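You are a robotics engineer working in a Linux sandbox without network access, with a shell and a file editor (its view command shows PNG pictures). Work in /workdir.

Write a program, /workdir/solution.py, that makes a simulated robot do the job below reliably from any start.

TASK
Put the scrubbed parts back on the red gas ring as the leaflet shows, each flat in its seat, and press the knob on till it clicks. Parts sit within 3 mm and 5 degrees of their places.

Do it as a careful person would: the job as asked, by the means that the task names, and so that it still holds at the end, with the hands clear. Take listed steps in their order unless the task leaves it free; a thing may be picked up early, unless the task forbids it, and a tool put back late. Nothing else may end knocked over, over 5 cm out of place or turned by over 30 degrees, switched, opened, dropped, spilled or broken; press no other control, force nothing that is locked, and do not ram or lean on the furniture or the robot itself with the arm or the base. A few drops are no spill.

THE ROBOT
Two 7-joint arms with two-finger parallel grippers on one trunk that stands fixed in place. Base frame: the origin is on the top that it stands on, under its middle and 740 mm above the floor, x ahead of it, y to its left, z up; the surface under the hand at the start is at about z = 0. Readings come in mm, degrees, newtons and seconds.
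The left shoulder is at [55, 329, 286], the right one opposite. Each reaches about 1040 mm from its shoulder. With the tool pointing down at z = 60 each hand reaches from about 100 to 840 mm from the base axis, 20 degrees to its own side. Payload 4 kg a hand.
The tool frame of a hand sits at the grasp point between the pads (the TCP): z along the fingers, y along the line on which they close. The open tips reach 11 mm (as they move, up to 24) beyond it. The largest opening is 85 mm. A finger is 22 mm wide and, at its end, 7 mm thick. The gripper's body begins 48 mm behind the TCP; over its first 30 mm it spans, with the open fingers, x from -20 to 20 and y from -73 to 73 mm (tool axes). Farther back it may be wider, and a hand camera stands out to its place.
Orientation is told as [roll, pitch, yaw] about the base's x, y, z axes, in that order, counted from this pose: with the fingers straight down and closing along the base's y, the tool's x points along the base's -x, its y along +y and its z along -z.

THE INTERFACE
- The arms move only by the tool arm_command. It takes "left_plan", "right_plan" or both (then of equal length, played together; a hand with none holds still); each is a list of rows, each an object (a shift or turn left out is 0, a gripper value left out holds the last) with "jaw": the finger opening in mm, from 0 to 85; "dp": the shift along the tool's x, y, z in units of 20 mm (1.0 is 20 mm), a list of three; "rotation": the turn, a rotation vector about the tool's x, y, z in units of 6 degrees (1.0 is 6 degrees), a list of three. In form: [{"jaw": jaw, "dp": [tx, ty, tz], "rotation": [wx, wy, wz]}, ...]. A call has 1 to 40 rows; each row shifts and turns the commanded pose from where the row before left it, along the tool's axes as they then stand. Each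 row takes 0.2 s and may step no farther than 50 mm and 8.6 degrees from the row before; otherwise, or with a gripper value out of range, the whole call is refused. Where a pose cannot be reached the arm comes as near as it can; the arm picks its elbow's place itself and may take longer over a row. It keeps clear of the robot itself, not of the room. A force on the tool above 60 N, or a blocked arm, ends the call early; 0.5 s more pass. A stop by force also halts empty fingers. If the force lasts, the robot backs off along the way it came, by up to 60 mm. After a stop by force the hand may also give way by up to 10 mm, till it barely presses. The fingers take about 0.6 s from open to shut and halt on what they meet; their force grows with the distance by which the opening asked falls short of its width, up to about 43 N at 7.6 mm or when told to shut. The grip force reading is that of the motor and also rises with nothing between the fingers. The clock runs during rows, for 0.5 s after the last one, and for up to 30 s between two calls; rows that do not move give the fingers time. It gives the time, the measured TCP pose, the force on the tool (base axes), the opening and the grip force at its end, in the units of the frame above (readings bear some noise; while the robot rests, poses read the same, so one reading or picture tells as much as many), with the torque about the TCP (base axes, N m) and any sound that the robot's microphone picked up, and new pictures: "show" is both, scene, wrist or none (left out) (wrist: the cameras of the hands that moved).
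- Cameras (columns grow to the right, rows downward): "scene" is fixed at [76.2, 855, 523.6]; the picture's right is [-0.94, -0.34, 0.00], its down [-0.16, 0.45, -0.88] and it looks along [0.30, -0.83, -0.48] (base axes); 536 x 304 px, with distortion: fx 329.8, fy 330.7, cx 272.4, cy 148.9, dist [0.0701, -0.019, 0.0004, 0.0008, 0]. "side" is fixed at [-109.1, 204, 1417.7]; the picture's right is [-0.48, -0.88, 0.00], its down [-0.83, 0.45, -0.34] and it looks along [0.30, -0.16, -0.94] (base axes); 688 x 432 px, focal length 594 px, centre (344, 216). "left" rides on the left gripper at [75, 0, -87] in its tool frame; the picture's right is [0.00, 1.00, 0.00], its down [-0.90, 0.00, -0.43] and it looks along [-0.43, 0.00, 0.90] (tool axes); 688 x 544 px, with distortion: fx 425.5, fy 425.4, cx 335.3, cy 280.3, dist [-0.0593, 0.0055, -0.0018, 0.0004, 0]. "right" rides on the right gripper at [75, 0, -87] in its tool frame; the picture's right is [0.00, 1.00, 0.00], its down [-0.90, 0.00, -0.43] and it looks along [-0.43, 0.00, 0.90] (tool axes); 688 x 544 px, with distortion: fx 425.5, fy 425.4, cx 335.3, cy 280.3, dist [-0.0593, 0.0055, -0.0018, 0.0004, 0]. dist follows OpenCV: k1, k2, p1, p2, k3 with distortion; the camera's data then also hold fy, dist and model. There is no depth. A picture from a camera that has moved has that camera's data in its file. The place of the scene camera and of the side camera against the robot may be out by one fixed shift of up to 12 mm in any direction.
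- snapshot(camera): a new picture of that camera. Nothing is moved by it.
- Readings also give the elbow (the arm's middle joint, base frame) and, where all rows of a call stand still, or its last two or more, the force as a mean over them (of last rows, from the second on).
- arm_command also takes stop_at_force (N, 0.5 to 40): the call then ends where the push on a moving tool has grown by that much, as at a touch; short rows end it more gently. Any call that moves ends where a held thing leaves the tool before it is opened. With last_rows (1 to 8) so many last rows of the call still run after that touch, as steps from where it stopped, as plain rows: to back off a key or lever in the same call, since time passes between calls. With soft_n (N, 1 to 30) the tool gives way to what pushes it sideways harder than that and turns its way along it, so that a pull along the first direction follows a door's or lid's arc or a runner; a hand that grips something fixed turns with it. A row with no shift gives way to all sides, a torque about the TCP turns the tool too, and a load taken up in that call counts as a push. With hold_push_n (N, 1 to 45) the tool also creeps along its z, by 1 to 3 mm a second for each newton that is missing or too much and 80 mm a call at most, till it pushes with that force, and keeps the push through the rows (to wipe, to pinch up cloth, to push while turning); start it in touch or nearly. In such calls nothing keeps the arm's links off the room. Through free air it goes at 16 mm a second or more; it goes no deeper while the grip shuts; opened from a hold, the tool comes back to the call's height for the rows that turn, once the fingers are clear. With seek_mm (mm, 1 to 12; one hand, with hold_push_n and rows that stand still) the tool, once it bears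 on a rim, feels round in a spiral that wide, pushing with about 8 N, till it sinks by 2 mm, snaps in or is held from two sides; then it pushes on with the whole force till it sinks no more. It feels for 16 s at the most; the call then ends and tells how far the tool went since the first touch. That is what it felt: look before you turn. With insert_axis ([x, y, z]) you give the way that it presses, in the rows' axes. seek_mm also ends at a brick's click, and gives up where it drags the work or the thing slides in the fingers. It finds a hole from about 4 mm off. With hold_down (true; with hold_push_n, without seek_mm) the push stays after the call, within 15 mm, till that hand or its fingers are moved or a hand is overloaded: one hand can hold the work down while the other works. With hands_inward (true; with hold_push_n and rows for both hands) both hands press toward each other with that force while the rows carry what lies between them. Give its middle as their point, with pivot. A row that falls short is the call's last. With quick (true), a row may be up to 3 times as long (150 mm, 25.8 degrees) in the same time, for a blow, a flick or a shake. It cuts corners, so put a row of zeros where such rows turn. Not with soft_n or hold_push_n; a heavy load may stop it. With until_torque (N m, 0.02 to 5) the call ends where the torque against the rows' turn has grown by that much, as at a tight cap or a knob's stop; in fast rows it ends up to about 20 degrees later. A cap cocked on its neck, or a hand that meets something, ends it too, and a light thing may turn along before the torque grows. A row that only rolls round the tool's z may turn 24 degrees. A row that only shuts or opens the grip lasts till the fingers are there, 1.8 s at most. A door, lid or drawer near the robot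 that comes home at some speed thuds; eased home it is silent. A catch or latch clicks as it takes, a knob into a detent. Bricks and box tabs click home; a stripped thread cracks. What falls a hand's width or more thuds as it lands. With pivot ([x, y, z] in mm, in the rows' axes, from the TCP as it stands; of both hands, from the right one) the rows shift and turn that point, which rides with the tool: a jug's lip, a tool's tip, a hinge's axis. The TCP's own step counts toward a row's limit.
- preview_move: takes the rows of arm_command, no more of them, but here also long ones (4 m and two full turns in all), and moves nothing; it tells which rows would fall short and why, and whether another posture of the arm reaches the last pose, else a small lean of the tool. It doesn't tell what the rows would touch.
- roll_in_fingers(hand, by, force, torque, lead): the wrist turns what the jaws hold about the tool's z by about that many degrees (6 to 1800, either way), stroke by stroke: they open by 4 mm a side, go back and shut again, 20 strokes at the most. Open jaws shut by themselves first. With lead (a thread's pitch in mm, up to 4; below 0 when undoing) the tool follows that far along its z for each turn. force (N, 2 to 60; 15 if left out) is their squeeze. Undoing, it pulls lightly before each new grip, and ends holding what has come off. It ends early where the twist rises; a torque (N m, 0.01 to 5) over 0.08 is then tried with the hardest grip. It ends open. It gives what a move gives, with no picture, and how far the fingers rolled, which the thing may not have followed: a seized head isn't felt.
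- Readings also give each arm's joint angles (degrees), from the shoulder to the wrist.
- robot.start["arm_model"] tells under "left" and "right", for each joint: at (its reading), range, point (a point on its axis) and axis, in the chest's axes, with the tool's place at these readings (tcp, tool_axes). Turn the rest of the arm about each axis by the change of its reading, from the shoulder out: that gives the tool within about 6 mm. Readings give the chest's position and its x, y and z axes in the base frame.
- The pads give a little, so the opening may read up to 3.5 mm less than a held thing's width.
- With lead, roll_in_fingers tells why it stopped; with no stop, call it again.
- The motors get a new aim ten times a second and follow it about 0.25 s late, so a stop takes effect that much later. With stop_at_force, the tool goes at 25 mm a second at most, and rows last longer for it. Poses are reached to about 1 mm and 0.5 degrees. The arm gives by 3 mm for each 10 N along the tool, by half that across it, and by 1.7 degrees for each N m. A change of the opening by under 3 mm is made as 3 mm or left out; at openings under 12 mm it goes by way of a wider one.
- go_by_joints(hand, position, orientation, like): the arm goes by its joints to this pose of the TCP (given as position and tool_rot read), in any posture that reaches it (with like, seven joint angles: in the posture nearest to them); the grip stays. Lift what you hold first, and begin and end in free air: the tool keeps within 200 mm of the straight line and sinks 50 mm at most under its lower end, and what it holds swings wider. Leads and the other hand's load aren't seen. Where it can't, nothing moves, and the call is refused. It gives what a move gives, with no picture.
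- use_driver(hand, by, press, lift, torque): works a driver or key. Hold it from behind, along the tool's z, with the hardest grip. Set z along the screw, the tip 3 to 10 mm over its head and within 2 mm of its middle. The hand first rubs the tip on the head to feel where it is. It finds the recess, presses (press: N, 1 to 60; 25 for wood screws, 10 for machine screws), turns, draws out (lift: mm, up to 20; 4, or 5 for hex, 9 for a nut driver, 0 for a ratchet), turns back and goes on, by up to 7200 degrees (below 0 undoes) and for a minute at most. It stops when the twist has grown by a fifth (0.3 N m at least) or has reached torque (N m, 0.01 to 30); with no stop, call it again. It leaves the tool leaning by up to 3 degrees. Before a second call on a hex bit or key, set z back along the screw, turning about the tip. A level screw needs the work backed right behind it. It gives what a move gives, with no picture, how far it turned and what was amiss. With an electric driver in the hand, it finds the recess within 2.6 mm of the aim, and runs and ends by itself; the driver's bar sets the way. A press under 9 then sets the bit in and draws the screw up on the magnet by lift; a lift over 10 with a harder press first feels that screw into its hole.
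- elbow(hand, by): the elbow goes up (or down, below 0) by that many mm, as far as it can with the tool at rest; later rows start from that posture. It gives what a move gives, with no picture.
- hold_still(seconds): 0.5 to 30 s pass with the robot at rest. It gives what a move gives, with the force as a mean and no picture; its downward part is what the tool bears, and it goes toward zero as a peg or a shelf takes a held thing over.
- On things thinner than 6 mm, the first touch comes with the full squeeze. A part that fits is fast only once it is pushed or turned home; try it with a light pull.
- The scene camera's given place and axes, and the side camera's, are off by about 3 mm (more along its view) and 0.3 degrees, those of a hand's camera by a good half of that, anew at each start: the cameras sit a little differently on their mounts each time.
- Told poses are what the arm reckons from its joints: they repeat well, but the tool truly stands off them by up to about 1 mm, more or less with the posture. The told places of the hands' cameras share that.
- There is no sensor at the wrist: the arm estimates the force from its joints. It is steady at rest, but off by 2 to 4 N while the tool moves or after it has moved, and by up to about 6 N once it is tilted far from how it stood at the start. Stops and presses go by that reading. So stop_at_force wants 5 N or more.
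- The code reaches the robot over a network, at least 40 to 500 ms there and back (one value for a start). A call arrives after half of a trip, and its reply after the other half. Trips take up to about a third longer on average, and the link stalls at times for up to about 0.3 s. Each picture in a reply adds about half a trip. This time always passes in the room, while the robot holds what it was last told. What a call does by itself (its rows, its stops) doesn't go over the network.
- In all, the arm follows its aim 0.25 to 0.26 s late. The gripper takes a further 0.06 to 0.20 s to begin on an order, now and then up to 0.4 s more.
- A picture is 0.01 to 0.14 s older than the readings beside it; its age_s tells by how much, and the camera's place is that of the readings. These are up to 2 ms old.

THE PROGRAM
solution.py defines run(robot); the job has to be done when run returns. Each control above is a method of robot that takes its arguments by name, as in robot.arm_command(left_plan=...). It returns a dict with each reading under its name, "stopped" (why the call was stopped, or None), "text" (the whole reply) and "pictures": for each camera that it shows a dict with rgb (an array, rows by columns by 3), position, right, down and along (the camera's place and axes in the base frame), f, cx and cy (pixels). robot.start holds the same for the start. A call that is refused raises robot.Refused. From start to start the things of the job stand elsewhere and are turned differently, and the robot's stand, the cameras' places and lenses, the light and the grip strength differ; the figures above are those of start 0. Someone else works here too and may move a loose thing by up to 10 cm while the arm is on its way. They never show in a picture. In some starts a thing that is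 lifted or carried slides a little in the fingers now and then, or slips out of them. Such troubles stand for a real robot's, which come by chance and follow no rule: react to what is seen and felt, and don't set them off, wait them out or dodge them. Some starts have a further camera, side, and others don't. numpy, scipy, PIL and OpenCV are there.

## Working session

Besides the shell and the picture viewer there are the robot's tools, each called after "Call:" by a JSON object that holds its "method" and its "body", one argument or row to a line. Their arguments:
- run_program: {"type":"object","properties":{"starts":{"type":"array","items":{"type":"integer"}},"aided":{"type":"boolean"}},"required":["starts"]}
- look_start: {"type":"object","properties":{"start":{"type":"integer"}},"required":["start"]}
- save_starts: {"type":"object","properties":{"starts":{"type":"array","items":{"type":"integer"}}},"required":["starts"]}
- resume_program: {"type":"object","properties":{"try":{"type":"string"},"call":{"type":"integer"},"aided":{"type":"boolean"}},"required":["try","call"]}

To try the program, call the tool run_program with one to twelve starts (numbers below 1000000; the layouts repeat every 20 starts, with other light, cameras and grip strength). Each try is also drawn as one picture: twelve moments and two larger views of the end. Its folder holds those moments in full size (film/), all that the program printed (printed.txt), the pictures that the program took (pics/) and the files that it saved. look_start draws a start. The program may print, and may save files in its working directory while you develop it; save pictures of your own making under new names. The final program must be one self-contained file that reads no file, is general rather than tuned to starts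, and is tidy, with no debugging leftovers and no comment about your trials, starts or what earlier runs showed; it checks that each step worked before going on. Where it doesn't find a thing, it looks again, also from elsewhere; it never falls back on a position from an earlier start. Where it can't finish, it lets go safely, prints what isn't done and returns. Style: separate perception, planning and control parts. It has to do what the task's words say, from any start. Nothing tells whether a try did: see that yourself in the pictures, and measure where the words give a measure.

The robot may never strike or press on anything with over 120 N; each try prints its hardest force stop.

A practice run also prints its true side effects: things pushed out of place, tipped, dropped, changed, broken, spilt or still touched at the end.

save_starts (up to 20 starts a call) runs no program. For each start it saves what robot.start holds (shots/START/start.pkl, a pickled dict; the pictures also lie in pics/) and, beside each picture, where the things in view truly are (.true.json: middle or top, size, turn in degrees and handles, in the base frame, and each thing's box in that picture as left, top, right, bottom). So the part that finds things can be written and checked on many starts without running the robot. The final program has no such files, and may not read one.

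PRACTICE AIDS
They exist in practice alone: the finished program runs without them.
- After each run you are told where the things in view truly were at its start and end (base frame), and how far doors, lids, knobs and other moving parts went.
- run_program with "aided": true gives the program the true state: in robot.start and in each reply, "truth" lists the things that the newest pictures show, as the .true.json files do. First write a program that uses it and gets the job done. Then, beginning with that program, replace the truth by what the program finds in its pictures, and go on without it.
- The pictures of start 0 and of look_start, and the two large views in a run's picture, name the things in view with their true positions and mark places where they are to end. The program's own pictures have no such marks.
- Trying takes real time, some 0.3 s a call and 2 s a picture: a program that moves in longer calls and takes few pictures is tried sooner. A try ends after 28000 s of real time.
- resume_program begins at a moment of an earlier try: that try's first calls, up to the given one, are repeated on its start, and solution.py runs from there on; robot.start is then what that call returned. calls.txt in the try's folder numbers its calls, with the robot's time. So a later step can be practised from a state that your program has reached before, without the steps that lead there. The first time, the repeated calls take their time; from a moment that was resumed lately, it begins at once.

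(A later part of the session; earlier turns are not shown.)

```bash
cd /workdir; cat dev/p4_*.py dev/p5_*.py
```

```text
# ----------------------------------------------------------------------------------------------
# Perception: where everything is
# ----------------------------------------------------------------------------------------------

CLEAR, SURE, LIKELY = 0.65, 0.45, 0.3  # scores of fits
TILTS = ((0, 1), (12, 6), (25, 10), (38, 12), (52, 12), (70, 12), (90, 12))  # each with the directions to try


def nearby(bodies, place):
    return [body for body in bodies if gap_between(body[1], place) < 330]


def ways_to_lie(kind, tilt, directions):
    """Poses of a tilted part over the origin, with its lowest point at height 0."""
    spins = range(0, 90, 6 if kind is SUPPORT else 30) if kind.square else [0]
    turns = [turn(heading(direction) * tilt) @ turn(UP * spin)
             for direction, spin in product(np.arange(directions) * 360 / directions, spins)]
    return [pose(-UP * (kind.shape.skin @ axes[2]).min(), axes) for axes in turns]


def misfit(kind, on_ring):
    """How far a part is off its seat: sideways, in height anywhere on it, and in its turn."""
    rise = apply(on_ring, kind.shape.skin)[:, 2] - kind.shape.skin[:, 2] - kind.seat[2]
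    return np.array([np.linalg.norm(on_ring[:2, 3] - kind.seat[:2]), np.abs(rise).max(),
                     abs(wrap(yaw_of(on_ring), 90)) * kind.square])


class Scene:
    def __init__(self):
        self.ring = None
        self.trays = []
        self.stands = []
        self.loose = {}       # kind: pose in the base's axes
        self.seated = {}      # kind: pose in the gas ring's axes
        self.last_seen = {}   # kind: position, of parts that are neither
        self.clicked = False  # the knob has

    def missing(self):
        return [kind for kind in LEAFLET_ORDER if kind not in self.loose and kind not in self.seated]

    def place_of(self, kind):
        return self.ring @ self.seated[kind] if kind in self.seated else self.loose.get(kind)

    def is_on_ring(self, kind):
        place = self.place_of(kind)
        return place is not None and gap_between(place, self.ring) < 70 + kind.radius and place[2, 3] > PLATE - 20

    def forget(self, kind, place):
        self.loose.pop(kind, None)
        self.seated.pop(kind, None)
        self.last_seen[kind] = place[:3, 3]

    def play_of(self, kind):
        """How far a seated part sits off its exact place."""
        return self.seated[kind][:3, 3] - kind.seat if kind else np.zeros(3)

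    def bodies(self, without=None):
        return [(GAS_RING, self.ring), *((TRAY, tray) for tray in self.trays), *((BASE_STAND, stand) for stand in self.stands),
                *((kind.shape, self.place_of(kind)) for kind in (*self.seated, *self.loose) if kind is not without)]

    def obstacles(self, without, position, reach):
        points = np.concatenate([apply(place, shape.skin) for shape, place in self.bodies(without)])
        return points[np.linalg.norm(points[:, :2] - position[:2], axis=1) < reach]

    def floor_at(self, position):
        """The height of the gas ring's plate, a tray's floor or the table there."""
        x, y, _ = apply(inverse(self.ring), position)
        if -163 < x < 120 and abs(y) < 127:
            return PLATE
        in_tray = any((np.abs(apply(inverse(tray), position)[:2]) < TRAY_REACH).all() for tray in self.trays)
        return TRAY_FLOOR if in_tray else 0.0

    def find_ring(self, view, centre, yaws):
        guesses = scan(GAS_RING, [view], centre, 150, [upright(0, 0, 0, yaw) for yaw in yaws])
        riders = [(kind.shape, on_ring) for kind, on_ring in self.seated.items()]
        hiding = [(kind.shape, place) for kind, place in self.loose.items()]
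        fits = [fit_shape(GAS_RING, guess, (4, 4, 1.5, 0.2, 0.2, 3), [view], hiding, riders) for guess in guesses]
        best = max(fits, key=lambda fit: fit.score)
        if best.score > SURE:
            self.ring = upright(*best.place[:2, 3], 0, yaw_of(best.place))
        return best.score > SURE

    def see_ring(self, views, held=()):
        """The gas ring as these pictures have it."""
        return fit_shape(GAS_RING, self.ring, (1.5, 1.5, 0.8, 0.15, 0.15, 0.4), views, nearby([*held, *self.bodies()[1:]], self.ring))

    def find_tray(self, views, centre):
        attitudes = [upright(0, 0, 0, yaw_of(self.ring) + yaw) for yaw in range(-30, 31, 3)]
        fits = [fit_shape(TRAY, guess, (3, 3, 1, 0, 0, 2), views) for guess in scan(TRAY, views, centre, 100, attitudes)]
        best = max(fits, key=lambda fit: fit.score)
        if best.score > 0.35:
            self.trays = [tray for tray in self.trays if gap_between(tray, best.place) > 200] + [best.place]

    def fit_part(self, kind, guess, spread, views):
        """spread: how far off the guess may be sideways, in height, in tilt and, if that shows, in its turn."""
        sideways, height, tilt, spin = spread
        spin = spin if kind.square else tilt * sine(tilt_of(guess))
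        return fit_shape(kind.shape, guess, (sideways, sideways, height, tilt, tilt, spin), views,
                         nearby(self.bodies(without=kind), guess))

    def is_believable(self, kind, fit, views):
        """A fit shows this kind if it has its colour, rests on something and isn't a known part taken for it."""
        tints = [tint for view in views if (tint := view.tint(kind.shape, fit.place, nearby(self.bodies(kind), fit.place)))]
        yellow, bright = np.median(tints or [(0, 1)], axis=0)
        if (yellow > 0.3) != (kind.colour == "brass") or (kind.colour == "black" and bright > 0.75):
            return False
        skin, top = apply(fit.place, kind.shape.skin), apply(fit.place, UP * kind.height)
        lowest = skin[skin[:, 2].argmin()]
        height = lowest[2] - self.floor_at(lowest)
        if height < -4 or (height > 4 and cKDTree(skin).query(self.obstacles(kind, top, 400))[0].min(initial=99) > 7):
            return False
        for other in (*self.seated, *self.loose):
            place = self.place_of(other)
            alike = (other.colour == "brass") == (kind.colour == "brass") and 0.7 < other.radius / kind.radius < 1.4
            if other is not kind and alike and np.linalg.norm(apply(place, UP * other.height) - top) < 14:
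                if self.fit_part(other, place, (1, 0.5, 0.5, 1), views).score > fit.score:
                    return False
        return True

    def book(self, kind, place):
        """Note where a loose part is. A round one is taken to be turned as its tray is."""
        tray = min(self.trays, key=lambda tray: gap_between(tray, place), default=self.ring)
        self.loose[kind] = place if kind.square else place @ upright(0, 0, 0, yaw_of(tray) - yaw_of(place))
        if kind is BASE and not self.stands:
            self.stands.append(place)

    def find_upright(self, kinds, views, centre, reach):
        """Look for parts that stand upright near centre; the best fits have the first claim."""
        found = []
        for kind in kinds:
            yaws = range(-45, 45, 5 if kind is SUPPORT else 15) if kind.square else [0]
            attitudes = [upright(0, 0, self.floor_at(centre), yaw_of(self.ring) + yaw) for yaw in yaws]
            for guess in scan(kind.shape, views, centre, reach, attitudes, pitch=3.0 if kind.radius < 30 else 4.0):
                guess[2, 3] = self.floor_at(guess[:3, 3])
                found.append((kind, self.fit_part(kind, guess, (3, 0.7, 0.3, 3 if kind is SUPPORT else 8), views)))
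        booked = set()
        for kind, fit in sorted(found, key=lambda pair: -pair[1].score):
            apart = all(gap_between(place, fit.place) > 0.7 * (other.radius + kind.radius)
                        for other, place in self.loose.items() if other in booked or other not in kinds)
            if fit.score > SURE and kind not in booked and apart and self.is_believable(kind, fit, views):
                self.book(kind, fit.place)
                booked.add(kind)

    def find_fallen(self, kind, views, centre, reach):
        """Look for a part that may lie any way, and on other things."""
        heights = np.arange(0, self.obstacles(kind, centre, 1.3 * reach)[:, 2].max(initial=20), 4.0)
        best, rests = None, [view.without(self.bodies(kind)) for view in views]
        for tilt, directions in TILTS:
            for attitudes in (ways_to_lie(kind, either, directions) for either in {tilt, 180 - tilt}):
                for guess in scan(kind.shape, rests, centre, reach, attitudes, heights, blur=2.5):
                    fit = self.fit_part(kind, guess, (3, 3, 6, 10), rests)
                    if fit.proof > LIKELY:
                        fit = self.fit_part(kind, fit.place, (1.5, 1.5, 4, 4), rests)
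                    if fit.proof > SURE and fit.merit > (best.merit if best else 0) and self.is_believable(kind, fit, views):
                        best = fit
            if best and best.proof > CLEAR:
                break
        if best:
            self.book(kind, best.place)

    def see_part(self, kind, views):
        """Bring a loose part's pose up to date; False if it isn't there any more."""
        place = self.loose[kind]
        fit = self.fit_part(kind, place, (2.5, 0.7, 0.5, 1.5) if tilt_of(place) < 2 else (2.5, 1.2, 1.5, 1.5), views)
        if fit.score > SURE:
            self.loose[kind] = fit.place
        return fit.score > SURE

    def see_held(self, kind, view, guess):
        """A part in the fingers; unless it is clearly where it should be, it may have slid or swung."""
        others, spin = nearby(self.bodies(kind), guess), 1.5 if kind.square else 0
        best = fit_shape(kind.shape, guess, (2, 2, 1, 2, 2, spin), [view], others)
        if best.score < CLEAR:
            pads = view.tool @ pose((0, 0, 20))
            for slide, swing in product((0, 5, 10), (-8, 0, 8)):
                start = pads @ pose((0, 0, slide), turn((0, swing, 0))) @ inverse(pads) @ guess
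                fit = fit_shape(kind.shape, start, (3, 3, 3, 4, 4, spin), [view], others)
                if fit.score > best.score + 0.02:
                    best = fit
        return best

    def check_part(self, kind, guess, views):
        """Measure a part against the gas ring, and book it as seated, loose or missing."""
        self.forget(kind, guess)
        fit = self.fit_part(kind, guess, (2, 1.5, min(3, 100 / kind.radius), 2), views)
        if fit.score > SURE:
            self.loose[kind] = fit.place
        if fit.score < LIKELY or gap_between(fit.place, self.ring @ pose(kind.seat)) > 10:
            return
        ring = self.see_ring(views)
        on_ring = inverse(ring.place) @ fit.place
        if ring.score > LIKELY and (misfit(kind, on_ring) < (2.5, 2.5, 3.5)).all() and (self.clicked or kind is not KNOB):
            self.loose.pop(kind, None)
            self.seated[kind] = upright(*on_ring[:2, 3], kind.seat[2], yaw_of(on_ring))

    def check_seats(self, views):
        """Measure the parts that are at their seats, unless a seated part lies on them and vouches for them."""
        for kind in LEAFLET_ORDER[::-1]:
            place = self.place_of(kind)
            at_seat = place is not None and (misfit(kind, inverse(self.ring) @ place) < 5).all()
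            if at_seat and not (kind in self.seated and any(other.host is kind for other in self.seated)):
                self.check_part(kind, place, views)


# ----------------------------------------------------------------------------------------------
# Planning: how to hold a part so that the hand fits in at both ends of its way
# ----------------------------------------------------------------------------------------------

ROOM = 5.0        # the clearance that the hand should keep
AWKWARD = 12.0    # the cost at which a goal is given up
OVERTURNED = 115  # a part that is tilted farther is taken from its underside


@dataclass
class Transfer:
    kind: Kind
    hand: "Hand"
    grip: Grip
    take: np.ndarray         # the tool's pose on the part as the fingers shut
    hold: np.ndarray         # the part's pose in the tool's axes once they have squared it up
    opening: float           # of the fingers before they shut
    goal: np.ndarray = None  # where the part is to go, in the gas ring's axes

    @property
    def part(self):
        return self.hand.tool @ self.hold

    @property
    def depth(self):
        """How far the fingers reach down the part."""
        return self.kind.height - self.grip.floor

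    @property
    def by_underside(self):
        return tilt_of(self.take) < 90

    def tool_over(self, ring, offset):
        """The tool's pose that holds the part level, this far from its goal."""
        return ring @ shifted(self.goal, offset) @ inverse(self.hold)


def viewpoint(target, distance, pitch, yaw):
    """The tool's pose from which its camera sees target clear of the fingers."""
    axes = tool_axes(0, pitch, yaw)
    camera = pose(axes=axes) @ CAMERA_IN_TOOL
    return pose(np.array(target) - distance * unit(camera[:3, :3] @ (0, -0.15, 1)) - camera[:3, 3], axes)


def tool_yaw(tool):
    return np.degrees(np.arctan2(-tool[0, 1], tool[1, 1]))


def strain(hand, tool):
    """0 where the arm is at ease, more near its limits, infinite beyond them."""
    wrist = tool[:3, 3] - WRIST_TO_TCP * tool[:3, 2] - hand.shoulder
    span, bearing = np.linalg.norm(wrist), np.degrees(np.arctan2(wrist[1], wrist[0]))
    twist = hand.side * (tool_yaw(tool) - bearing) % 360
    slant = 180 - tilt_of(tool)
    if not (256 < span < 700 and 15 < twist < 250 and slant < 55 and -80 < hand.side * bearing < 100):
        return np.inf
    upper_arm, forearm = (np.degrees(np.arcsin(wrist[2] / span) + sign * np.arccos((own ** 2 + span ** 2 - other ** 2) / (2 * own * span)))
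                          for sign, own, other in ((1, UPPER_ARM, FOREARM), (-1, FOREARM, UPPER_ARM)))
    if (heading(bearing) * sine(90 - forearm) + UP * sine(forearm)) @ tool[:3, 2] < -0.3:
        return np.inf
    return (max(0, 275 - span) / 20 + max(0, span - 620) / 40 + max(0, 35 - twist) / 20 + max(0, twist - 150) / 50
            + max(0, slant - 20) / 8 + max(0, upper_arm - 84) / 4)


def viewpoints_round(hand, target, distance):
    """Three poses from which a hand sees the target with its arm at ease, along lines of sight that are well apart."""
    tools = [viewpoint(target, distance, pitch, hand.side * yaw) for yaw in range(0, 181, 15) for pitch in (-10, 5, 20)]
    costs = [strain(hand, tool) for tool in tools]
    easy = [tool for tool, cost in zip(tools, costs) if cost <= max(0.5, sorted(costs)[5])]
    eyes = [(tool @ CAMERA_IN_TOOL)[:3, 3] for tool in easy]
    trio = max(combinations(range(len(easy)), 3),
               key=lambda trio: np.prod([np.linalg.norm(eyes[i] - eyes[j]) for i, j in combinations(trio, 2)]))
    return [easy[i] for i in trio]


def clearance(tool, opening, obstacles, floor):
    """The least gap between the hand and what stands beside it on its way in; above the fingers it needs more."""
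    bars = gripper_bars(opening) + HOUSINGS
    margins = [ROOM if bar.high[2] < 0 else 0 for bar in bars]
    lowest = min(apply(tool, list(product(*zip(bar.low, bar.high))))[:, 2].min() - margin for bar, margin in zip(bars, margins))
    if lowest < floor - 1:
        return -np.inf
    obstacles = obstacles[obstacles[:, 2] > lowest - 0.4]
    swept = np.concatenate([obstacles + way * step for way in (-UP, tool[:3, 2]) for step in (0, 15, 30, 50)])
    local = apply(inverse(tool), swept[swept[:, 2] > lowest - 15])
    return min(np.linalg.norm(np.maximum(np.maximum(bar.low - local, local - bar.high), 0), axis=1).min(initial=50.0) - margin
               for bar, margin in zip(bars, margins))


def tool_on(grip, spot, pitch, roll):
    """The tool's pose on a part. A steep grip by the middle is moved towards the pads' lower corners."""
    axes = tool_axes(roll, pitch, 0)
    slide = 0 if any(spot) else np.clip(abs(pitch) - 15, 0, 18) / 3
    rise = (PAD_HALF_WIDTH - slide) * sine(abs(pitch)) + (grip.width / 2 + ROOM + 7.5) * sine(abs(roll))
    tips = np.array([*spot, grip.floor + rise]) + axes[:, 0] * slide * np.sign(pitch)
    return pose(tips - axes[:, 2] * fingertip(grip.width), axes)


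def grips_on(grip, sound):
    """Ways to take a part: a cost, the tool's pose on it, and that pose once the fingers have squared it up.

    A sound grip serves to seat the part; the others only to stand it up.
    """
    pitches = range(-grip.lean, grip.lean + 1, 5) if sound else range(-45, 46, 15)
    spins = [upright(0, 0, 0, yaw) for yaw in np.arange(0, 360, grip.step if sound else max(grip.step, 15))]
    for pitch, spot in product(pitches, grip.spots):
        outward = -np.sign(spot[1])
        for roll in {0, 3 * outward, 6 * outward} if sound else range(-20, 21, 10):
            cost = abs(pitch) / (6 if pitch > 0 else 4) + max(0, abs(pitch) - grip.lean) / 3 + abs(roll) / 3
            take, squared = tool_on(grip, spot, pitch, roll), tool_on(grip, spot, pitch, 0)
            yield from ((cost, spin @ take, spin @ squared) for spin in spins)


def seats_for(kind, yaw):
    """The ways round that a part may sit, each with a cost for turning it out of line with the gas ring."""
    spins = QUARTERS if kind.square else range(0, 360, 30)
    return [(min(abs(wrap(spin)), 60) / 12, upright(*kind.seat, 90 * round(yaw / 90) + spin)) for spin in spins]


def underside(kind):
    return pose(UP * kind.height, FINGERS_DOWN)


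def free_places(plan, scene):
    """Places in the trays where a held part can be stood, each with a cost for want of room and for being hard to reach."""
    kind, hand, places = plan.kind, plan.hand, []
    face = underside(kind) if plan.by_underside else np.eye(4)
    for tray in scene.trays:
        spots = apply(tray, list(product(range(-140, 141, 10), range(-100, 101, 10), [TRAY_FLOOR])))
        room = cKDTree(scene.obstacles(kind, tray[:3, 3], 300)[:, :2]).query(spots[:, :2])[0] - kind.radius
        reach = [strain(hand, pose(spot + (0.7 * kind.radius, 0, 30), tool_axes(0, 0, 90 * hand.side))) for spot in spots]
        costs = np.maximum(0, 25 - room) / 3 + np.maximum(0, 5 - room) + 3 * np.minimum(reach, 4)
        places += [(costs[i], inverse(scene.ring) @ upright(*spots[i], spin) @ face)
                   for i in np.argsort(costs)[:30:3] for spin in range(0, 360, 45)]
    return places


def best_goal(plan, scene, goals, limit=np.inf):
    """The cheapest of these goals for a part held as in the plan, and its cost; None if all cost more than limit."""
    options, best = [], None
    for cost, goal in goals:
        place = scene.ring @ goal
        tool = place @ inverse(plan.hold)
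        options.append((cost + strain(plan.hand, tool) + max(0, tool[0, 3] - place[0, 3]) / 80, goal, tool))
    for cost, goal, tool in sorted(options, key=lambda option: option[0]):
        if cost >= limit:
            break
        gap = clearance(tool, plan.grip.width + 5, scene.obstacles(plan.kind, tool[:3, 3], 150), -np.inf)
        cost += 2 * max(0, 2.5 - gap)
        if cost < limit:
            best, limit = goal, cost
    return best, limit


def plan_pick(kind, scene, hands, failures, to_seat):
    """The cheapest way to take a part, and if asked on to its seat; None if there is none.

    failures: (hand, tool pose) of grips that didn't work out.
    """
    place, grip, face = scene.place_of(kind), kind.grip, np.eye(4)
    if tilt_of(place) > OVERTURNED:
        if to_seat:
            return None
        grip, face = kind.under or replace(grip, floor=1.0), underside(kind)
    options = []
    for lean, take, squared in grips_on(grip, to_seat):
        tool = place @ face @ take
        for hand in hands:
            cost = lean + strain(hand, tool) + max(0, tool[0, 3] - 480) / 30
            if cost < np.inf and hand.side * (place[1, 3] - scene.ring[1, 3]) > -140:
                cost += sum(8 for other, failed in failures if other is hand and np.abs(failed - tool)[:3, :3].max() < 0.5
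                            and gap_between(failed, tool) < 30)
                options.append((cost, hand, face @ take, face @ squared))
    own = kind.shape.skin[apply(face, kind.shape.skin)[:, 2] > grip.floor - 0.4]
    around = np.vstack([scene.obstacles(kind, place[:3, 3], kind.radius + 120), apply(place, own)])
    floor = min(scene.floor_at(place[:3, 3]), apply(place, kind.shape.skin)[:, 2].min())
    seats = seats_for(kind, yaw_of(place) - yaw_of(scene.ring))
    best, least = None, 25.0 if to_seat else np.inf
    for base_cost, hand, take, squared in sorted(options, key=lambda option: option[0]):
        if base_cost >= least:
            break
        for margin in (ROOM + 0.5, 3.0):
            plan = Transfer(kind, hand, grip, take, inverse(squared), grip.width + 2 * margin)
            gap = clearance(place @ take, plan.opening, around, floor)
            cost = base_cost + 2 * max(0, ROOM - gap) if gap > 1.5 else np.inf
            if to_seat and cost < least:
                plan.goal, more = best_goal(plan, scene, seats, min(least - cost, AWKWARD - 2))
                cost = np.inf if plan.goal is None else cost + more
            if cost < least:
                best, least = plan, cost
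    return best


def plan_handover(plan, taker):
    """For a part that is held by its underside: the tool poses of both hands, and the other hand's plan.

    The hands face each other over the gas ring, with their fingers crossed at right angles.
    """
    kind, side = plan.kind, plan.hand.side
    axis = np.array([0.0, -side, 0.0])
    giver_axes = np.column_stack([(-1, 0, 0), np.cross(axis, (-1, 0, 0)), axis]) @ plan.hold[:3, :3]
    lean = np.cross(giver_axes[:, 2], axis)
    place = pose((400, 0, 260), turn(unit(lean) * np.degrees(np.arcsin(np.linalg.norm(lean)))) @ giver_axes)
    takes = [take for cost, take, _ in grips_on(kind.grip, True) if cost == 0]
    take = max(takes, key=lambda take: (place @ take)[2, 0] - (place @ take)[0, 3] / 1e4)
    return place @ inverse(plan.hold), place @ take, Transfer(kind, taker, kind.grip, take, inverse(take), kind.grip.width + 13)
```

```bash
cd /workdir; cat dev/p6_*.py dev/debug.py dev/x2.py dev/x3.py dev/ed.py dev/lib.py; ls runs
```

```text
# ----------------------------------------------------------------------------------------------
# Control: one arm with its gripper and camera
# ----------------------------------------------------------------------------------------------

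TRAVEL_HEIGHT = 210.0
TOUCH = 7.0


class Setback(Exception):
    """A step didn't work out and needs another go."""


def rows_between(start, goal, stride, swing=8.0):
    spin, shift = turn_between(start, goal), goal[:3, 3] - start[:3, 3]
    count = max(1, int(np.ceil(max(np.linalg.norm(shift) / stride, np.linalg.norm(spin) / swing))))
    return [{"dp": (shift / count @ start[:3, :3] @ turn(spin * i / count) / 20).tolist(),
             "rotation": (spin / count / 6).tolist()} for i in range(count)]


def at_height(tool, height):
    return shifted(tool, UP * (height - tool[2, 3]))


def backed(tool, distance):
    return shifted(tool, -distance * tool[:3, 2])


class Hand:
    def __init__(self, robot, name):
        self.robot, self.name = robot, name
        self.side = 1 if name == "left" else -1
        self.shoulder = np.array(robot.start["chest position"]) + robot.start["arm_model"][name]["point"][1]
        self.mount = np.eye(4)
        self.reply = robot.start
        self.heard = ""
        self.cramped = False  # it has fallen short of a goal

    def reading(self, what):
        return self.reply[f"{self.name}_{what}"]

    @property
    def tool(self):
        return pose(self.reading("position"), tool_axes(*self.reading("tool_rot")))

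    @property
    def opening(self):
        return self.reading("opening")

    @property
    def is_wound(self):
        """The arm has drifted towards a posture in which its joints meet their stops."""
        first, second, third = self.reading("joint angles")[:3]
        return self.cramped or second < 0 or max(abs(first), abs(third)) > 75

    def is_at(self, goal, slack):
        return np.linalg.norm(self.tool[:3, 3] - goal[:3, 3]) < slack and np.linalg.norm(turn_between(self.tool, goal)) < slack

    def move(self, *goals, stride=40.0, jaw=None, rest=0, **options):
        """Straight from goal to goal, at stride mm a row; False unless it got there. The jaw is set after the first leg."""
        legs = [rows_between(start, goal, stride) for start, goal in zip((self.tool, *goals), goals)]
        rows = [row for leg in legs for row in leg] + [{"dp": [0, 0, 0]} for _ in range(rest)]
        if jaw is not None:
            rows[len(legs[0]) if len(legs) > 1 else 0]["jaw"] = float(jaw)
        for first in range(0, len(rows), 40):
            self.reply = self.robot.arm_command(**{f"{self.name}_plan": rows[first:first + 40]}, **options)
            self.heard += str(self.reply.get("heard") or "")
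            if self.reply["stopped"]:
                return False
        arrived = not goals or self.is_at(goals[-1], 7)
        self.cramped |= not arrived
        return arrived

    def go(self, *goals, **options):
        """A move that nothing should stop."""
        if not self.move(*goals, **options):
            raise Setback(self.reply["stopped"] or f"the {self.name} arm fell short")

    def feel(self, *goals, stride=4.0):
        """A slow move that ends at a touch."""
        if not self.move(*goals, stride=stride, stop_at_force=TOUCH) and not self.reply["stopped"]:
            raise Setback(f"the {self.name} arm fell short")

    def set_jaw(self, opening):
        self.move(rest=3, jaw=opening)

    def look(self, *goals, **options):
        """Move, come to rest and take a picture."""
        self.go(*goals, rest=1, show="wrist", **options)
        return View(self.reply["pictures"][self.name], self.tool, self.opening, self.mount)

    def way_to(self, goal, height=TRAVEL_HEIGHT):
        """Up, across and down; a wide turn goes round the way that the wrist allows."""
        start = at_height(self.tool, max(height, self.tool[2, 3]))
        end = at_height(goal, max(height, goal[2, 3]))
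        first, last = (wrap(self.side * tool_yaw(tool) - 90) + 90 for tool in (start, end))
        halfway = pose((start[:3, 3] + end[:3, 3]) / 2, tool_axes(0, 0, self.side * (first + last) / 2))
        return [start, *([halfway] if abs(last - first) > 150 else []), end, goal]

    def post(self, y, yaw=80):
        """A pose in free air on this hand's side."""
        return pose((350, self.side * y, 240), tool_axes(0, 0, self.side * yaw))

    def park(self):
        if not self.move(*self.way_to(self.post(500))):
            self.unwind()
            self.move(self.post(500))

    def unwind(self):
        """Take up the posture in which the arm can turn through all the work."""
        position = self.post(380)[:3, 3]
        self.move(*self.way_to(pose(position, self.tool[:3, :3])))
        try:
            self.reply = self.robot.go_by_joints(hand=self.name, position=position.tolist(), orientation=[0, 0, 70 * self.side],
                                                 like=[-15, 12, -10, 115, 0, 55, 110])
        except self.robot.Refused as refusal:
            print(f"The {self.name} arm keeps its posture: {refusal}")
        self.cramped = False

import pickle as _pickle, time as _time
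np.set_printoptions(precision=2, suppress=True, linewidth=250)
_count = [0]
def log(*a):
    with open('log.txt', 'a') as f: print(*a, file=f)
_print = print
def print(*a, **k):
    _print(*a, **k)
    if not k: log('PRINT', *a)
def log(*a):
    with open('log.txt', 'a') as f: _print(*a, file=f)
def desc(T): return f"{T[:3,3]} yaw {yaw_of(T):.2f} tilt {tilt_of(T):.2f}"
_JOB = []
_init = Job.__init__
def _keep(self, robot): _init(self, robot); _JOB.append(self)
Job.__init__ = _keep
def _truths(reply):
    t = reply.get('truth') or []; t = t['things'] if isinstance(t, dict) else t
    return {x['name']: x for x in t if 'centre' in x}
_look = Hand.look
def _saving_look(self, *a, **k):
    view = _look(self, *a, **k)
    pic = dict(self.reply['pictures'][self.name]); pic['rgb'] = cv2.imencode('.png', pic['rgb'])[1]
    _count[0] += 1
    view.number = _count[0]; job = _JOB[-1]; sc = job.scene
    state = dict(ring=sc.ring, trays=sc.trays, stands=sc.stands, loose={k.name: p for k, p in sc.loose.items()}, seated={k.name: p for k, p in sc.seated.items()},
                 last_seen={k.name: p for k, p in sc.last_seen.items()}, clicked=sc.clicked)
    _pickle.dump(dict(pic=pic, tool=self.tool, opening=self.opening, mount=self.mount, hand=self.name, time=self.reply['time'], truth=self.reply.get('truth'), state=state), open(f'v{_count[0]:03d}.pkl', 'wb'))
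    t = _truths(self.reply).get(job.handled.name) if job.handled else None
    log(f'  [view {_count[0]} {self.name} t={self.reply["time"]} cpu={_time.process_time():.0f}]', f'TRUE {job.handled.name} {t["centre"]} tilt {t.get("tilt")}' if t else '')
    return view
Hand.look = _saving_look
_move = Hand.move
def _loud(self, *goals, **options):
    want = goals[-1] if goals else self.tool
    ok = _move(self, *goals, **options)
    log(f'  [{self.name[0]} t={self.reply["time"]}', self.reading('position'), self.reading('tool_rot'), 'err', np.round(step_between(want, self.tool), 1).tolist(), 'F', self.reading('ft_force'), 'jaw', self.opening,
          'J', np.round(self.reading('joint angles')).astype(int).tolist(), (self.reply['stopped'] or '')[:150], self.reply.get('heard') or '', ']')
    return ok
Hand.move = _loud
_fit_part = Scene.fit_part
def _loud_fit(self, kind, guess, spread, views):
    fit = _fit_part(self, kind, guess, spread, views)
    if fit.score > .4 or spread[0] != 3: log('    fit', kind.name, round(fit.score, 2), round(fit.proof, 2), round(fit.merit), desc(fit.place), step_between(guess, fit.place))
    return fit
Scene.fit_part = _loud_fit
_see_held = Scene.see_held
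def _loud_held(self, kind, view, guess):
    fit = _see_held(self, kind, view, guess)
    log('    held', kind.name, round(fit.score, 2), desc(fit.place), step_between(guess, fit.place))
    return fit
Scene.see_held = _loud_held
_see_ring = Scene.see_ring
def _loud_ring(self, *a, **k):
    fit = _see_ring(self, *a, **k)
    log('    ring', round(fit.score, 2), step_between(self.ring, fit.place))
    return fit
Scene.see_ring = _loud_ring
_misfit = misfit
def misfit(kind, on_ring):
    r = _misfit(kind, on_ring)
    if r[0] < 8: log('    misfit', kind.name, r, on_ring[:3, 3] - kind.seat)
    return r
_plan_pick = plan_pick
def plan_pick(kind, scene, hands, failures, to_seat):
    t = _time.process_time(); p = _plan_pick(kind, scene, hands, failures, to_seat)
    if p is None: log('PLAN', kind.name, 'NONE', to_seat)
    else:
        tool = scene.place_of(kind) @ p.take
        log('PLAN', kind.name, p.hand.name, 'part', desc(scene.place_of(kind)), f'tool yaw {tool_yaw(tool):.0f} slant {180 - tilt_of(tool):.0f} lean {180 - tilt_of(p.take):.0f} open {p.opening}', to_seat, f'{_time.process_time() - t:.1f}s')
    return p
def _announce(name):
    f = getattr(Job, name)
    def g(self, *a, **k):
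        log('==', name, *[x.name if isinstance(x, (Kind, Hand)) else x.kind.name for x in a if isinstance(x, (Kind, Hand, Transfer))])
        return f(self, *a, **k)
    setattr(Job, name, g)
for _n in 'prepare survey search inspect install put_aside lower press release set_down hand_over'.split(): _announce(_n)
_book = Scene.book
def _loud_book(self, kind, place):
    log('  BOOK', kind.name, desc(place)); _book(self, kind, place)
Scene.book = _loud_book

_rng = []
_dropped = set()
_pick = Job.pick
DROP_SALT, DROP_COUNT = 1, 3
def _dropping(self, plan):
    _pick(self, plan)
    if not _rng:
        _rng.append(np.random.default_rng([DROP_SALT, int(abs(self.scene.ring[0, 3]) * 1000)]))
        _rng.append([LEAFLET_ORDER[i] for i in _rng[0].permutation(9)[:DROP_COUNT]])
    rng, victims = _rng
    if plan.kind not in victims or plan.kind in _dropped or plan.goal is None: return
    _dropped.add(plan.kind)
    hand = plan.hand
    way = self.way_over(plan, plan.kind.entry + 30)
    f = rng.choice([0.05, rng.random(), rng.random()])
    mid = moved(way[0], step_between(way[0], way[-2]) * f)
    tilt = heading(rng.uniform(0, 360)) * rng.uniform(0, 25)
    mid = moved(mid, np.r_[0, 0, 5, tilt])
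    if hand.move(way[0], mid, stride=25) or not hand.reply['stopped']:
        hand.move(rest=3, jaw=min(85, plan.grip.width + 12))
        hand.move(shifted(hand.tool, UP * 30), stride=10)
        hand.set_jaw(0)
    hand.cramped = False
    raise Setback(f'INJECTED drop of {plan.kind.name} at {f:.2f} tilt {np.linalg.norm(tilt):.0f}')
Job.pick = _dropping
_search = Job.search
def _judged(self, kind):
    _search(self, kind)
    t = _truths(self.busy.reply).get(kind.name); p = self.scene.loose[kind]
    _print(f'  found {kind.name} {np.round(apply(p, UP * kind.height / 2))} tilt {tilt_of(p):.0f}; true', t and (t['centre'], t['tilt']))
    log(f'FOUND {kind.name} {np.round(apply(p, UP * kind.height / 2))} tilt {tilt_of(p):.0f}; true', t and (t['centre'], t['tilt']))
Job.search = _judged

def run(robot):
    first = _pickle.load(open('/workdir/shots/0/start.pkl', 'rb'))
    robot.start.setdefault('arm_model', first['arm_model'])
    job = Job(robot)
    h = job.hands[0]; job.handled = SUPPORT
    h.mount = _pickle.load(open('/workdir/runs/013_start22/v085.pkl', 'rb'))['mount']
    def state():
        v = h.look(); t = _truths(h.reply)['pan support']
        return v, t
    def trial(label, spot, floor, pitch, stride, n=3):
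        v, t = state()
        if t['tilt'] > 2: print('tilted', t); return
        g = upright(*t['centre'][:2], t['foot_top_z'][0], wrap(t['yaw'] + 90, 90) - 90)
        g = fit_shape(SUPPORT.shape, g, (2, 2, .7, .3, .3, 1), [v]).place
        tool = g @ tool_on(Grip(((spot, 0),), 7.5, floor, 20, step=90), (spot, 0), pitch, 0)
        h.move(backed(tool, 45), stride=20, jaw=18.5); h.move(tool, stride=5, stop_at_force=10); h.set_jaw(0)
        out = [h.reading('gripper_force'), h.opening]
        for i in range(n):
            ok = h.move(shifted(tool, UP * 100), shifted(tool, (0, 100, 100)), shifted(tool, UP * 100), shifted(tool, UP * 50), stride=stride)
            if not ok: out.append('LOST'); break
            t = state()[1]; out.append(t['tilt'])
            if t['tilt'] > 25: break
        h.move(shifted(tool, -UP * 0.5), stride=4); h.set_jaw(14); h.move(backed(tool, 50), stride=10)
        print(label, stride, out)
    for stride in (25, 10, 40, 10, 25):
        trial('A', 47, 56, 0, stride)
    for stride in (25, 40):
        trial('deep', 47, 48, 0, stride)
        trial('shallow', 47, 63, 0, stride)
        trial('tip', 43, 56, 0, stride)
        trial('pitch30', 47, 50, 30, stride)
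    l = job.hands[1]
    tool = upright(352, 505, 4, 90) @ tool_on(KNOB.grip, (0, 0), 0, 0)
    l.move(*l.way_to(backed(tool, 40)), jaw=50); l.move(tool, stride=5); l.set_jaw(0); print('knob', l.reading('gripper_force'), l.opening); l.set_jaw(50); l.move(backed(tool, 40))
    tool = upright(262, 481, 4, 90) @ tool_on(TRIVET.grip, (0, 48.3), 0, 0)
    l.move(backed(tool, 40), jaw=20); l.move(tool, stride=5); l.set_jaw(0); print('trivet', l.reading('gripper_force'), l.opening); l.set_jaw(20); l.move(backed(tool, 40))
def sub(f, a, b):
    s=open(f).read(); assert s.count(a)==1, (f, a, s.count(a)); open(f,'w').write(s.replace(a,b))
def between(f, a, b, new):
    """replace from the start of a up to (not including) b"""
    s=open(f).read(); assert s.count(a)==1, (f, a, s.count(a)); i=s.index(a); j=s.index(b,i) if b else len(s); open(f,'w').write(s[:i]+new+s[j:])
import pickle, glob, json, time, os
for _f in sorted(glob.glob('/workdir/dev/p[0-9]_*.py')): exec(compile(open(_f).read(), _f, 'exec'))
from mont import mont
np.set_printoptions(precision=2, suppress=True, linewidth=200)
def oldview(f, opening=85, mount=np.eye(4)):
    d = pickle.load(open(f, 'rb')); v = View(d['pic'], pose(d['p'], d['R']), opening, mount); v.raw = d['pic']['rgb']; return v
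def draw(v, bodies, others=(), zoom=2, pad=25, full=False, size=None):
    im = np.clip(v.rgb / np.percentile(v.rgb, 99), 0, 1) ** .7 * 255
    im = cv2.resize(im[:, :, ::-1].astype(np.uint8), None, fx=zoom, fy=zoom, interpolation=cv2.INTER_CUBIC); allp = []
    for b in bodies:
        P, T, W = v.edges_of(*b, [*others, *(o for o in bodies if o is not b)])
        if not len(P): continue
        uv = v.project(P); off, cl = v.edges_across(uv, v.normals(P, T), 4); q = (cl * np.exp(-.5 * (off / .9) ** 2)).max(1); allp.append(uv)
        for (x, y), k in zip((uv + .5) * zoom - .5, q): cv2.circle(im, (int(x * 16), int(y * 16)), 16, (0, 255, 0) if k > .4 else (0, 0, 255), -1, cv2.LINE_AA, 4)
    if allp and not full:
        a = np.concatenate(allp); lo = np.maximum(a.min(0) - pad, 0).astype(int) * zoom; hi = (a.max(0) + pad).astype(int) * zoom; im = im[lo[1]:hi[1], lo[0]:hi[0]]
    if size: k = size / max(im.shape[:2]); im = cv2.resize(im, None, fx=k, fy=k, interpolation=cv2.INTER_AREA if k < 1 else cv2.INTER_CUBIC)
    return np.ascontiguousarray(im[::-1, ::-1])
def desc(T): return f"{T[:3,3]} yaw {yaw_of(T):.2f} tilt {tilt_of(T):.2f}"
def loadview(f, mount=None):
    d = pickle.load(open(f, 'rb')); pic = dict(d['pic']); pic['rgb'] = cv2.imdecode(pic['rgb'], 1)
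    v = View(pic, d['tool'], d['opening'], d['mount'] if mount is None else mount); v.d = d; v.raw = pic['rgb']; return v
def truths(v):
    t = v.d['truth']; t = t['things'] if isinstance(t, dict) else t
    T = {x['name']: upright(*x['centre'][:2], x['foot_top_z'][0], x['yaw'] + 90) for x in t if 'size' in x and 'yaw' in x}
    if 'gas ring' in T: T['gas ring'] = T['gas ring'] @ upright(14, 0, 0)
    return T
def log(*a): print(*a)
class FakeHand:
    def __init__(s,n): s.name=n; s.side=1 if n=='left' else -1; s.shoulder=np.array([60,330*s.side,286.])
HANDS=[FakeHand('right'),FakeHand('left')]
KINDS={k.name:k for k in LEAFLET_ORDER}
def truescene(s):
    T={}
    for f in glob.glob(f'/workdir/shots/{s}/pics/*.true.json'):
        for t in json.load(open(f))['things']:
            if 'size' in t: T[t['name']]=upright(*t['centre'][:2],t['foot_top_z'][0],t['yaw']+90)
    sc=Scene(); sc.ring=T['gas ring']@upright(14,0,0); sc.trays=[T[n] for n in T if 'tray' in n]; sc.loose={k:T[k.name] for k in LEAFLET_ORDER if k.name in T}
    return sc
002_start0
003_start0
004_start1
005_start0
005_start12
005_start18
005_start9
006_start0
006_start12
006_start9
007_start1
008_start0
008_start2
008_start3
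008_start4
008_start5
008_start6
008_start7
008_start8
009_start0
010_start10
010_start11
010_start12
010_start13
010_start14
010_start16
010_start17
010_start18
010_start19
010_start9
011_start11
011_start12
011_start14
011_start15
011_start16
011_start17
012_start12
013_start20
013_start21
013_start22
013_start23
013_start24
013_start25
013_start26
013_start27
014_start22
015_start22
```

```bash
cd /workdir; cat runs/014_start22/printed.txt | head -30; echo ----; cat runs/015_start22/printed.txt | head -30; echo ---; grep -n "== press" -A4 runs/013_start24/log.txt | cut -c1-600; grep -n "snap\|click" runs/013_start24/log.txt | cut -c1-100
```

```text
A [23.2, 8.0, (1, 86.0), ([-0.08, -0.01, -0.45], [1.3, -1.5, -7.4]), (1, 86.0), (1, 86.0), (24, 72.0), (24, 72.0)] 0.86
A [22.3, 8.0, (0, 88.0), ([-0.48, -0.15, -0.2], [0.9, 1.2, -5.7]), (0, 88.0), (0, 88.0), (1, 86.0), (1, 86.0)] 0.86
deep [23.1, 7.6, (0, 87.0), ([-0.4, -0.37, -0.27], [-1.6, 0.5, -7.1]), (0, 87.0), (0, 87.0), (1, 86.0), (1, 87.0)] 0.86
deeper [22.7, 7.6, (0, 88.0), ([0.06, 0.25, -0.07], [2.7, -0.2, -6.3]), (0, 88.0), (0, 88.0), (1, 40.0), (1, 40.0)] 0.19
shallow [17.6, 0.0, (1, 40.0), ([-0.24, 0.04, -0.1], [0.8, 1.1, 0.0]), (1, 40.0), (1, 40.0), (1, 40.0), (1, 40.0)] 0.18
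tip [18.4, 0.0, (1, 40.0), ([-0.07, 0.06, -0.1], [-0.3, 0.7, -2.1]), (1, 40.0), (1, 40.0), (1, 40.0), (1, 40.0)] 0.2
pitch30 [18.6, 0.0, (1, 40.0), ([0.08, 0.1, -0.05], [-0.3, -0.5, -0.4]), (1, 40.0), (1, 40.0), (1, 40.0), (1, 40.0)] 0.18
pitch-30 [9.5, 39.5, (1, 40.0), ([-0.26, -0.09, 0.07], [-7.6, 0.4, -8.3]), (1, 40.0), (1, 40.0), (1, 40.0), (1, 40.0)] 0.18
post [4.9, 34.0, (1, 40.0), ([-0.23, 0.31, -0.18], [-3.2, 0.3, -11.2]), (1, 40.0), (1, 40.0), (1, 40.0), (1, 40.0)] 0.13
----
A 25 [22.7, 7.6, 1, 1, 2]
A 10 [22.9, 7.6, 1, 1, 1]
A 40 [22.5, 8.0, 1, 2, 'LOST']
A 10 [22.9, 8.0, 1, 0, 1]
A 25 [23.0, 7.6, 1, 1, 2]
deep 25 [22.5, 7.6, 1, 1, 2]
shallow 25 [22.8, 8.0, 21, 21, 24]
tip 25 [22.6, 7.6, 3, 4, 5]
pitch30 25 [23.2, 8.0, 'LOST']
deep 40 [22.7, 7.6, 'LOST']
shallow 40 [22.8, 8.0, 16, 24, 24]
tip 40 [22.5, 8.0, 'LOST']
tilted {'name': 'pan support', 'centre': [457.0, -285.0, 95.0], 'size': [168.0, 168.0, 76.0], 'yaw': -79.0, 'tilt': 60, 'foot_top_z': [3.0, 187.0]}
knob 23.2 35.5
trivet 18.3 0.0
---
562:== press control knob
563-  [l t=464.7 [246.9, 28.8, 86.1] [-0.2, -0.1, 33.3] err [-0.2, 0.0, 17.7, 0.0, -0.2, -0.2] F [-1.1, -0.8, 2.6] jaw 35.9 J [31, 32, -37, 121, 32, 37, 56] stopped in row 10 (left hand): the force on the tool changed by as much as was asked; the commanded pose now lies on the row's line, as far along as t  ]
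564-  [l t=467.1 [246.9, 28.8, 86.1] [-0.2, -0.1, 33.4] err [0.0, 0.0, 24.0, -0.0, -0.0, 0.1] F [-1.4, -0.9, 3.0] jaw 35.9 J [31, 32, -37, 121, 32, 37, 56] stopped in row 9 (left hand): the force on the tool changed by as much as was asked; the commanded pose now lies on the row's line, as far along as th  ]
565-PRINT Setback: the knob didn't click
566-== set_down
--
637:== press control knob
638-  [l t=519.7 [247.5, 27.9, 86.2] [-0.2, 0.6, 143.6] err [0.8, -0.8, 18.3, -0.3, -0.1, -0.1] F [1.5, -2.2, 0.0] jaw 35.1 J [40, 29, -25, 121, 22, 34, -44] stopped in row 10 (left hand): the force on the tool changed by as much as was asked; the commanded pose now lies on the row's line, as far along as t snap ]
639-== release control knob
640-  [l t=521.1 [246.4, 28.2, 86.3] [-0.4, 0.2, 143.6] err [-1.1, 0.3, 0.1, 0.4, 0.2, 0.0] F [0.8, -2.8, -0.1] jaw 40.0 J [40, 29, -25, 121, 22, 34, -44]   ]
641-  [l t=522.8 [246.1, 28.1, 108.3] [-0.4, 0.2, 143.6] err [-0.3, -0.1, 0.0, 0.0, 0.0, 0.0] F [-0.7, -2.6, 0.0] jaw 40.0 J [38, 26, -27, 119, 20, 38, -42]   ]
565:PRINT Setback: the knob didn't click
638:  [l t=519.7 [247.5, 27.9, 86.2] [-0.2, 0.6, 143.6] err [0.8, -0.8, 18.3, -0.3, -0.1, -0.1] F [1
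682:PRINT All parts are seated and the knob has clicked on.
```

```bash
cd /workdir; for r in runs/011_start* runs/013_start*; do echo $r; grep -n "== press" -A1 $r/log.txt | grep -v "== press" | grep -v '^--' | sed 's/J \[[^]]*\]//' | cut -c1-420; done
```

```text
runs/011_start11
373-  [l t=322.7 [238.5, 6.9, 85.1] [0.0, -0.1, 37.8] err [0.1, 0.3, 17.8, -0.3, 0.2, -0.1] F [-0.5, 1.1, 1.8] jaw 36.0  stopped in row 10 (left hand): the force on the tool changed by as much as was asked; the commanded pose now lies on the row's line, as far along as t snap ]
runs/011_start12
940-  [l t=911.8 [208.7, 73.2, 88.0] [-0.7, -0.4, 142.4] err [0.0, -0.7, 20.9, -0.1, -0.0, 0.1] F [1.4, -1.1, -2.8] jaw 35.6  stopped in row 8 (left hand): the force on the tool changed by as much as was asked; the commanded pose now lies on the row's line, as far along as th snap ]
runs/011_start14
373-  [l t=370.8 [249.6, 22.1, 88.4] [0.3, -0.3, 27.9] err [-0.3, 0.0, 19.8, -0.1, -0.3, -0.3] F [1.0, 0.8, -0.9] jaw 35.1  stopped in row 10 (left hand): the force on the tool changed by as much as was asked; the commanded pose now lies on the row's line, as far along as t snap ]
runs/011_start15
383-  [l t=349.0 [267.8, 17.8, 85.0] [0.0, -0.1, 35.6] err [-0.5, 0.5, 16.8, -0.3, -0.3, -0.1] F [0.7, 2.0, -0.6] jaw 36.1  stopped in row 11 (left hand): the force on the tool changed by as much as was asked; the commanded pose now lies on the row's line, as far along as t snap ]
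runs/011_start16
440-  [l t=388.9 [232.8, 16.7, 88.3] [-0.2, -1.0, 28.0] err [-0.7, -0.3, 19.7, 0.1, -0.3, -0.3] F [0.4, -0.4, -1.6] jaw 35.2  stopped in row 9 (left hand): the force on the tool changed by as much as was asked; the commanded pose now lies on the row's line, as far along as th snap ]
runs/011_start17
452-  [l t=399.8 [194.6, 50.6, 85.7] [0.0, -0.7, 30.3] err [-0.2, 0.2, 16.6, 0.4, -0.0, -0.1] F [0.3, -0.1, -1.8] jaw 35.3  stopped in row 10 (left hand): the force on the tool changed by as much as was asked; the commanded pose now lies on the row's line, as far along as t snap ]
runs/013_start20
732-  [l t=766.8 [250.3, 4.0, 85.2] [-0.1, -0.3, 40.1] err [-0.1, 0.0, 16.7, 0.2, 0.2, -0.1] F [-0.1, 0.5, 1.7] jaw 36.0  stopped in row 11 (left hand): the force on the tool changed by as much as was asked; the commanded pose now lies on the row's line, as far along as t snap ]
runs/013_start21
624-  [l t=590.4 [260.5, 17.7, 84.9] [0.0, -0.5, 33.4] err [-0.2, 0.0, 16.6, 0.2, 0.0, -0.2] F [-2.3, 1.6, 1.2] jaw 36.0  stopped in row 11 (left hand): the force on the tool changed by as much as was asked; the commanded pose now lies on the row's line, as far along as t snap ]
runs/013_start22
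runs/013_start23
548-  [l t=501.1 [228.3, 22.9, 85.2] [0.0, -0.6, 34.1] err [-0.2, 0.1, 17.0, -0.0, 0.0, -0.1] F [1.7, 0.6, 1.4] jaw 36.0  stopped in row 11 (left hand): the force on the tool changed by as much as was asked; the commanded pose now lies on the row's line, as far along as t snap ]
runs/013_start24
563-  [l t=464.7 [246.9, 28.8, 86.1] [-0.2, -0.1, 33.3] err [-0.2, 0.0, 17.7, 0.0, -0.2, -0.2] F [-1.1, -0.8, 2.6] jaw 35.9  stopped in row 10 (left hand): the force on the tool changed by as much as was asked; the commanded pose now lies on the row's line, as far along as t  ]
638-  [l t=519.7 [247.5, 27.9, 86.2] [-0.2, 0.6, 143.6] err [0.8, -0.8, 18.3, -0.3, -0.1, -0.1] F [1.5, -2.2, 0.0] jaw 35.1  stopped in row 10 (left hand): the force on the tool changed by as much as was asked; the commanded pose now lies on the row's line, as far along as t snap ]
runs/013_start25
656-  [l t=576.9 [256.6, 14.1, 84.9] [0.0, -0.1, 34.3] err [0.0, 0.4, 16.7, -0.4, -0.3, 0.1] F [-0.1, -1.0, 2.9] jaw 35.9  stopped in row 11 (left hand): the force on the tool changed by as much as was asked; the commanded pose now lies on the row's line, as far along as t snap ]
runs/013_start26
603-  [l t=518.1 [245.1, 5.0, 85.5] [-0.5, -0.1, 37.4] err [-0.2, 0.2, 16.5, 0.0, 0.0, 0.0] F [0.2, 0.5, 0.3] jaw 36.0  stopped in row 11 (left hand): the force on the tool changed by as much as was asked; the commanded pose now lies on the row's line, as far along as t  ]
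runs/013_start27
602-  [l t=510.3 [256.8, 121.6, 84.7] [-0.1, 1.0, 142.4] err [0.7, -0.8, 17.1, -0.3, 0.2, 0.1] F [3.4, -1.6, 2.6] jaw 36.0  stopped in row 10 (left hand): the force on the tool changed by as much as was asked; the commanded pose now lies on the row's line, as far along as t snap ]
```

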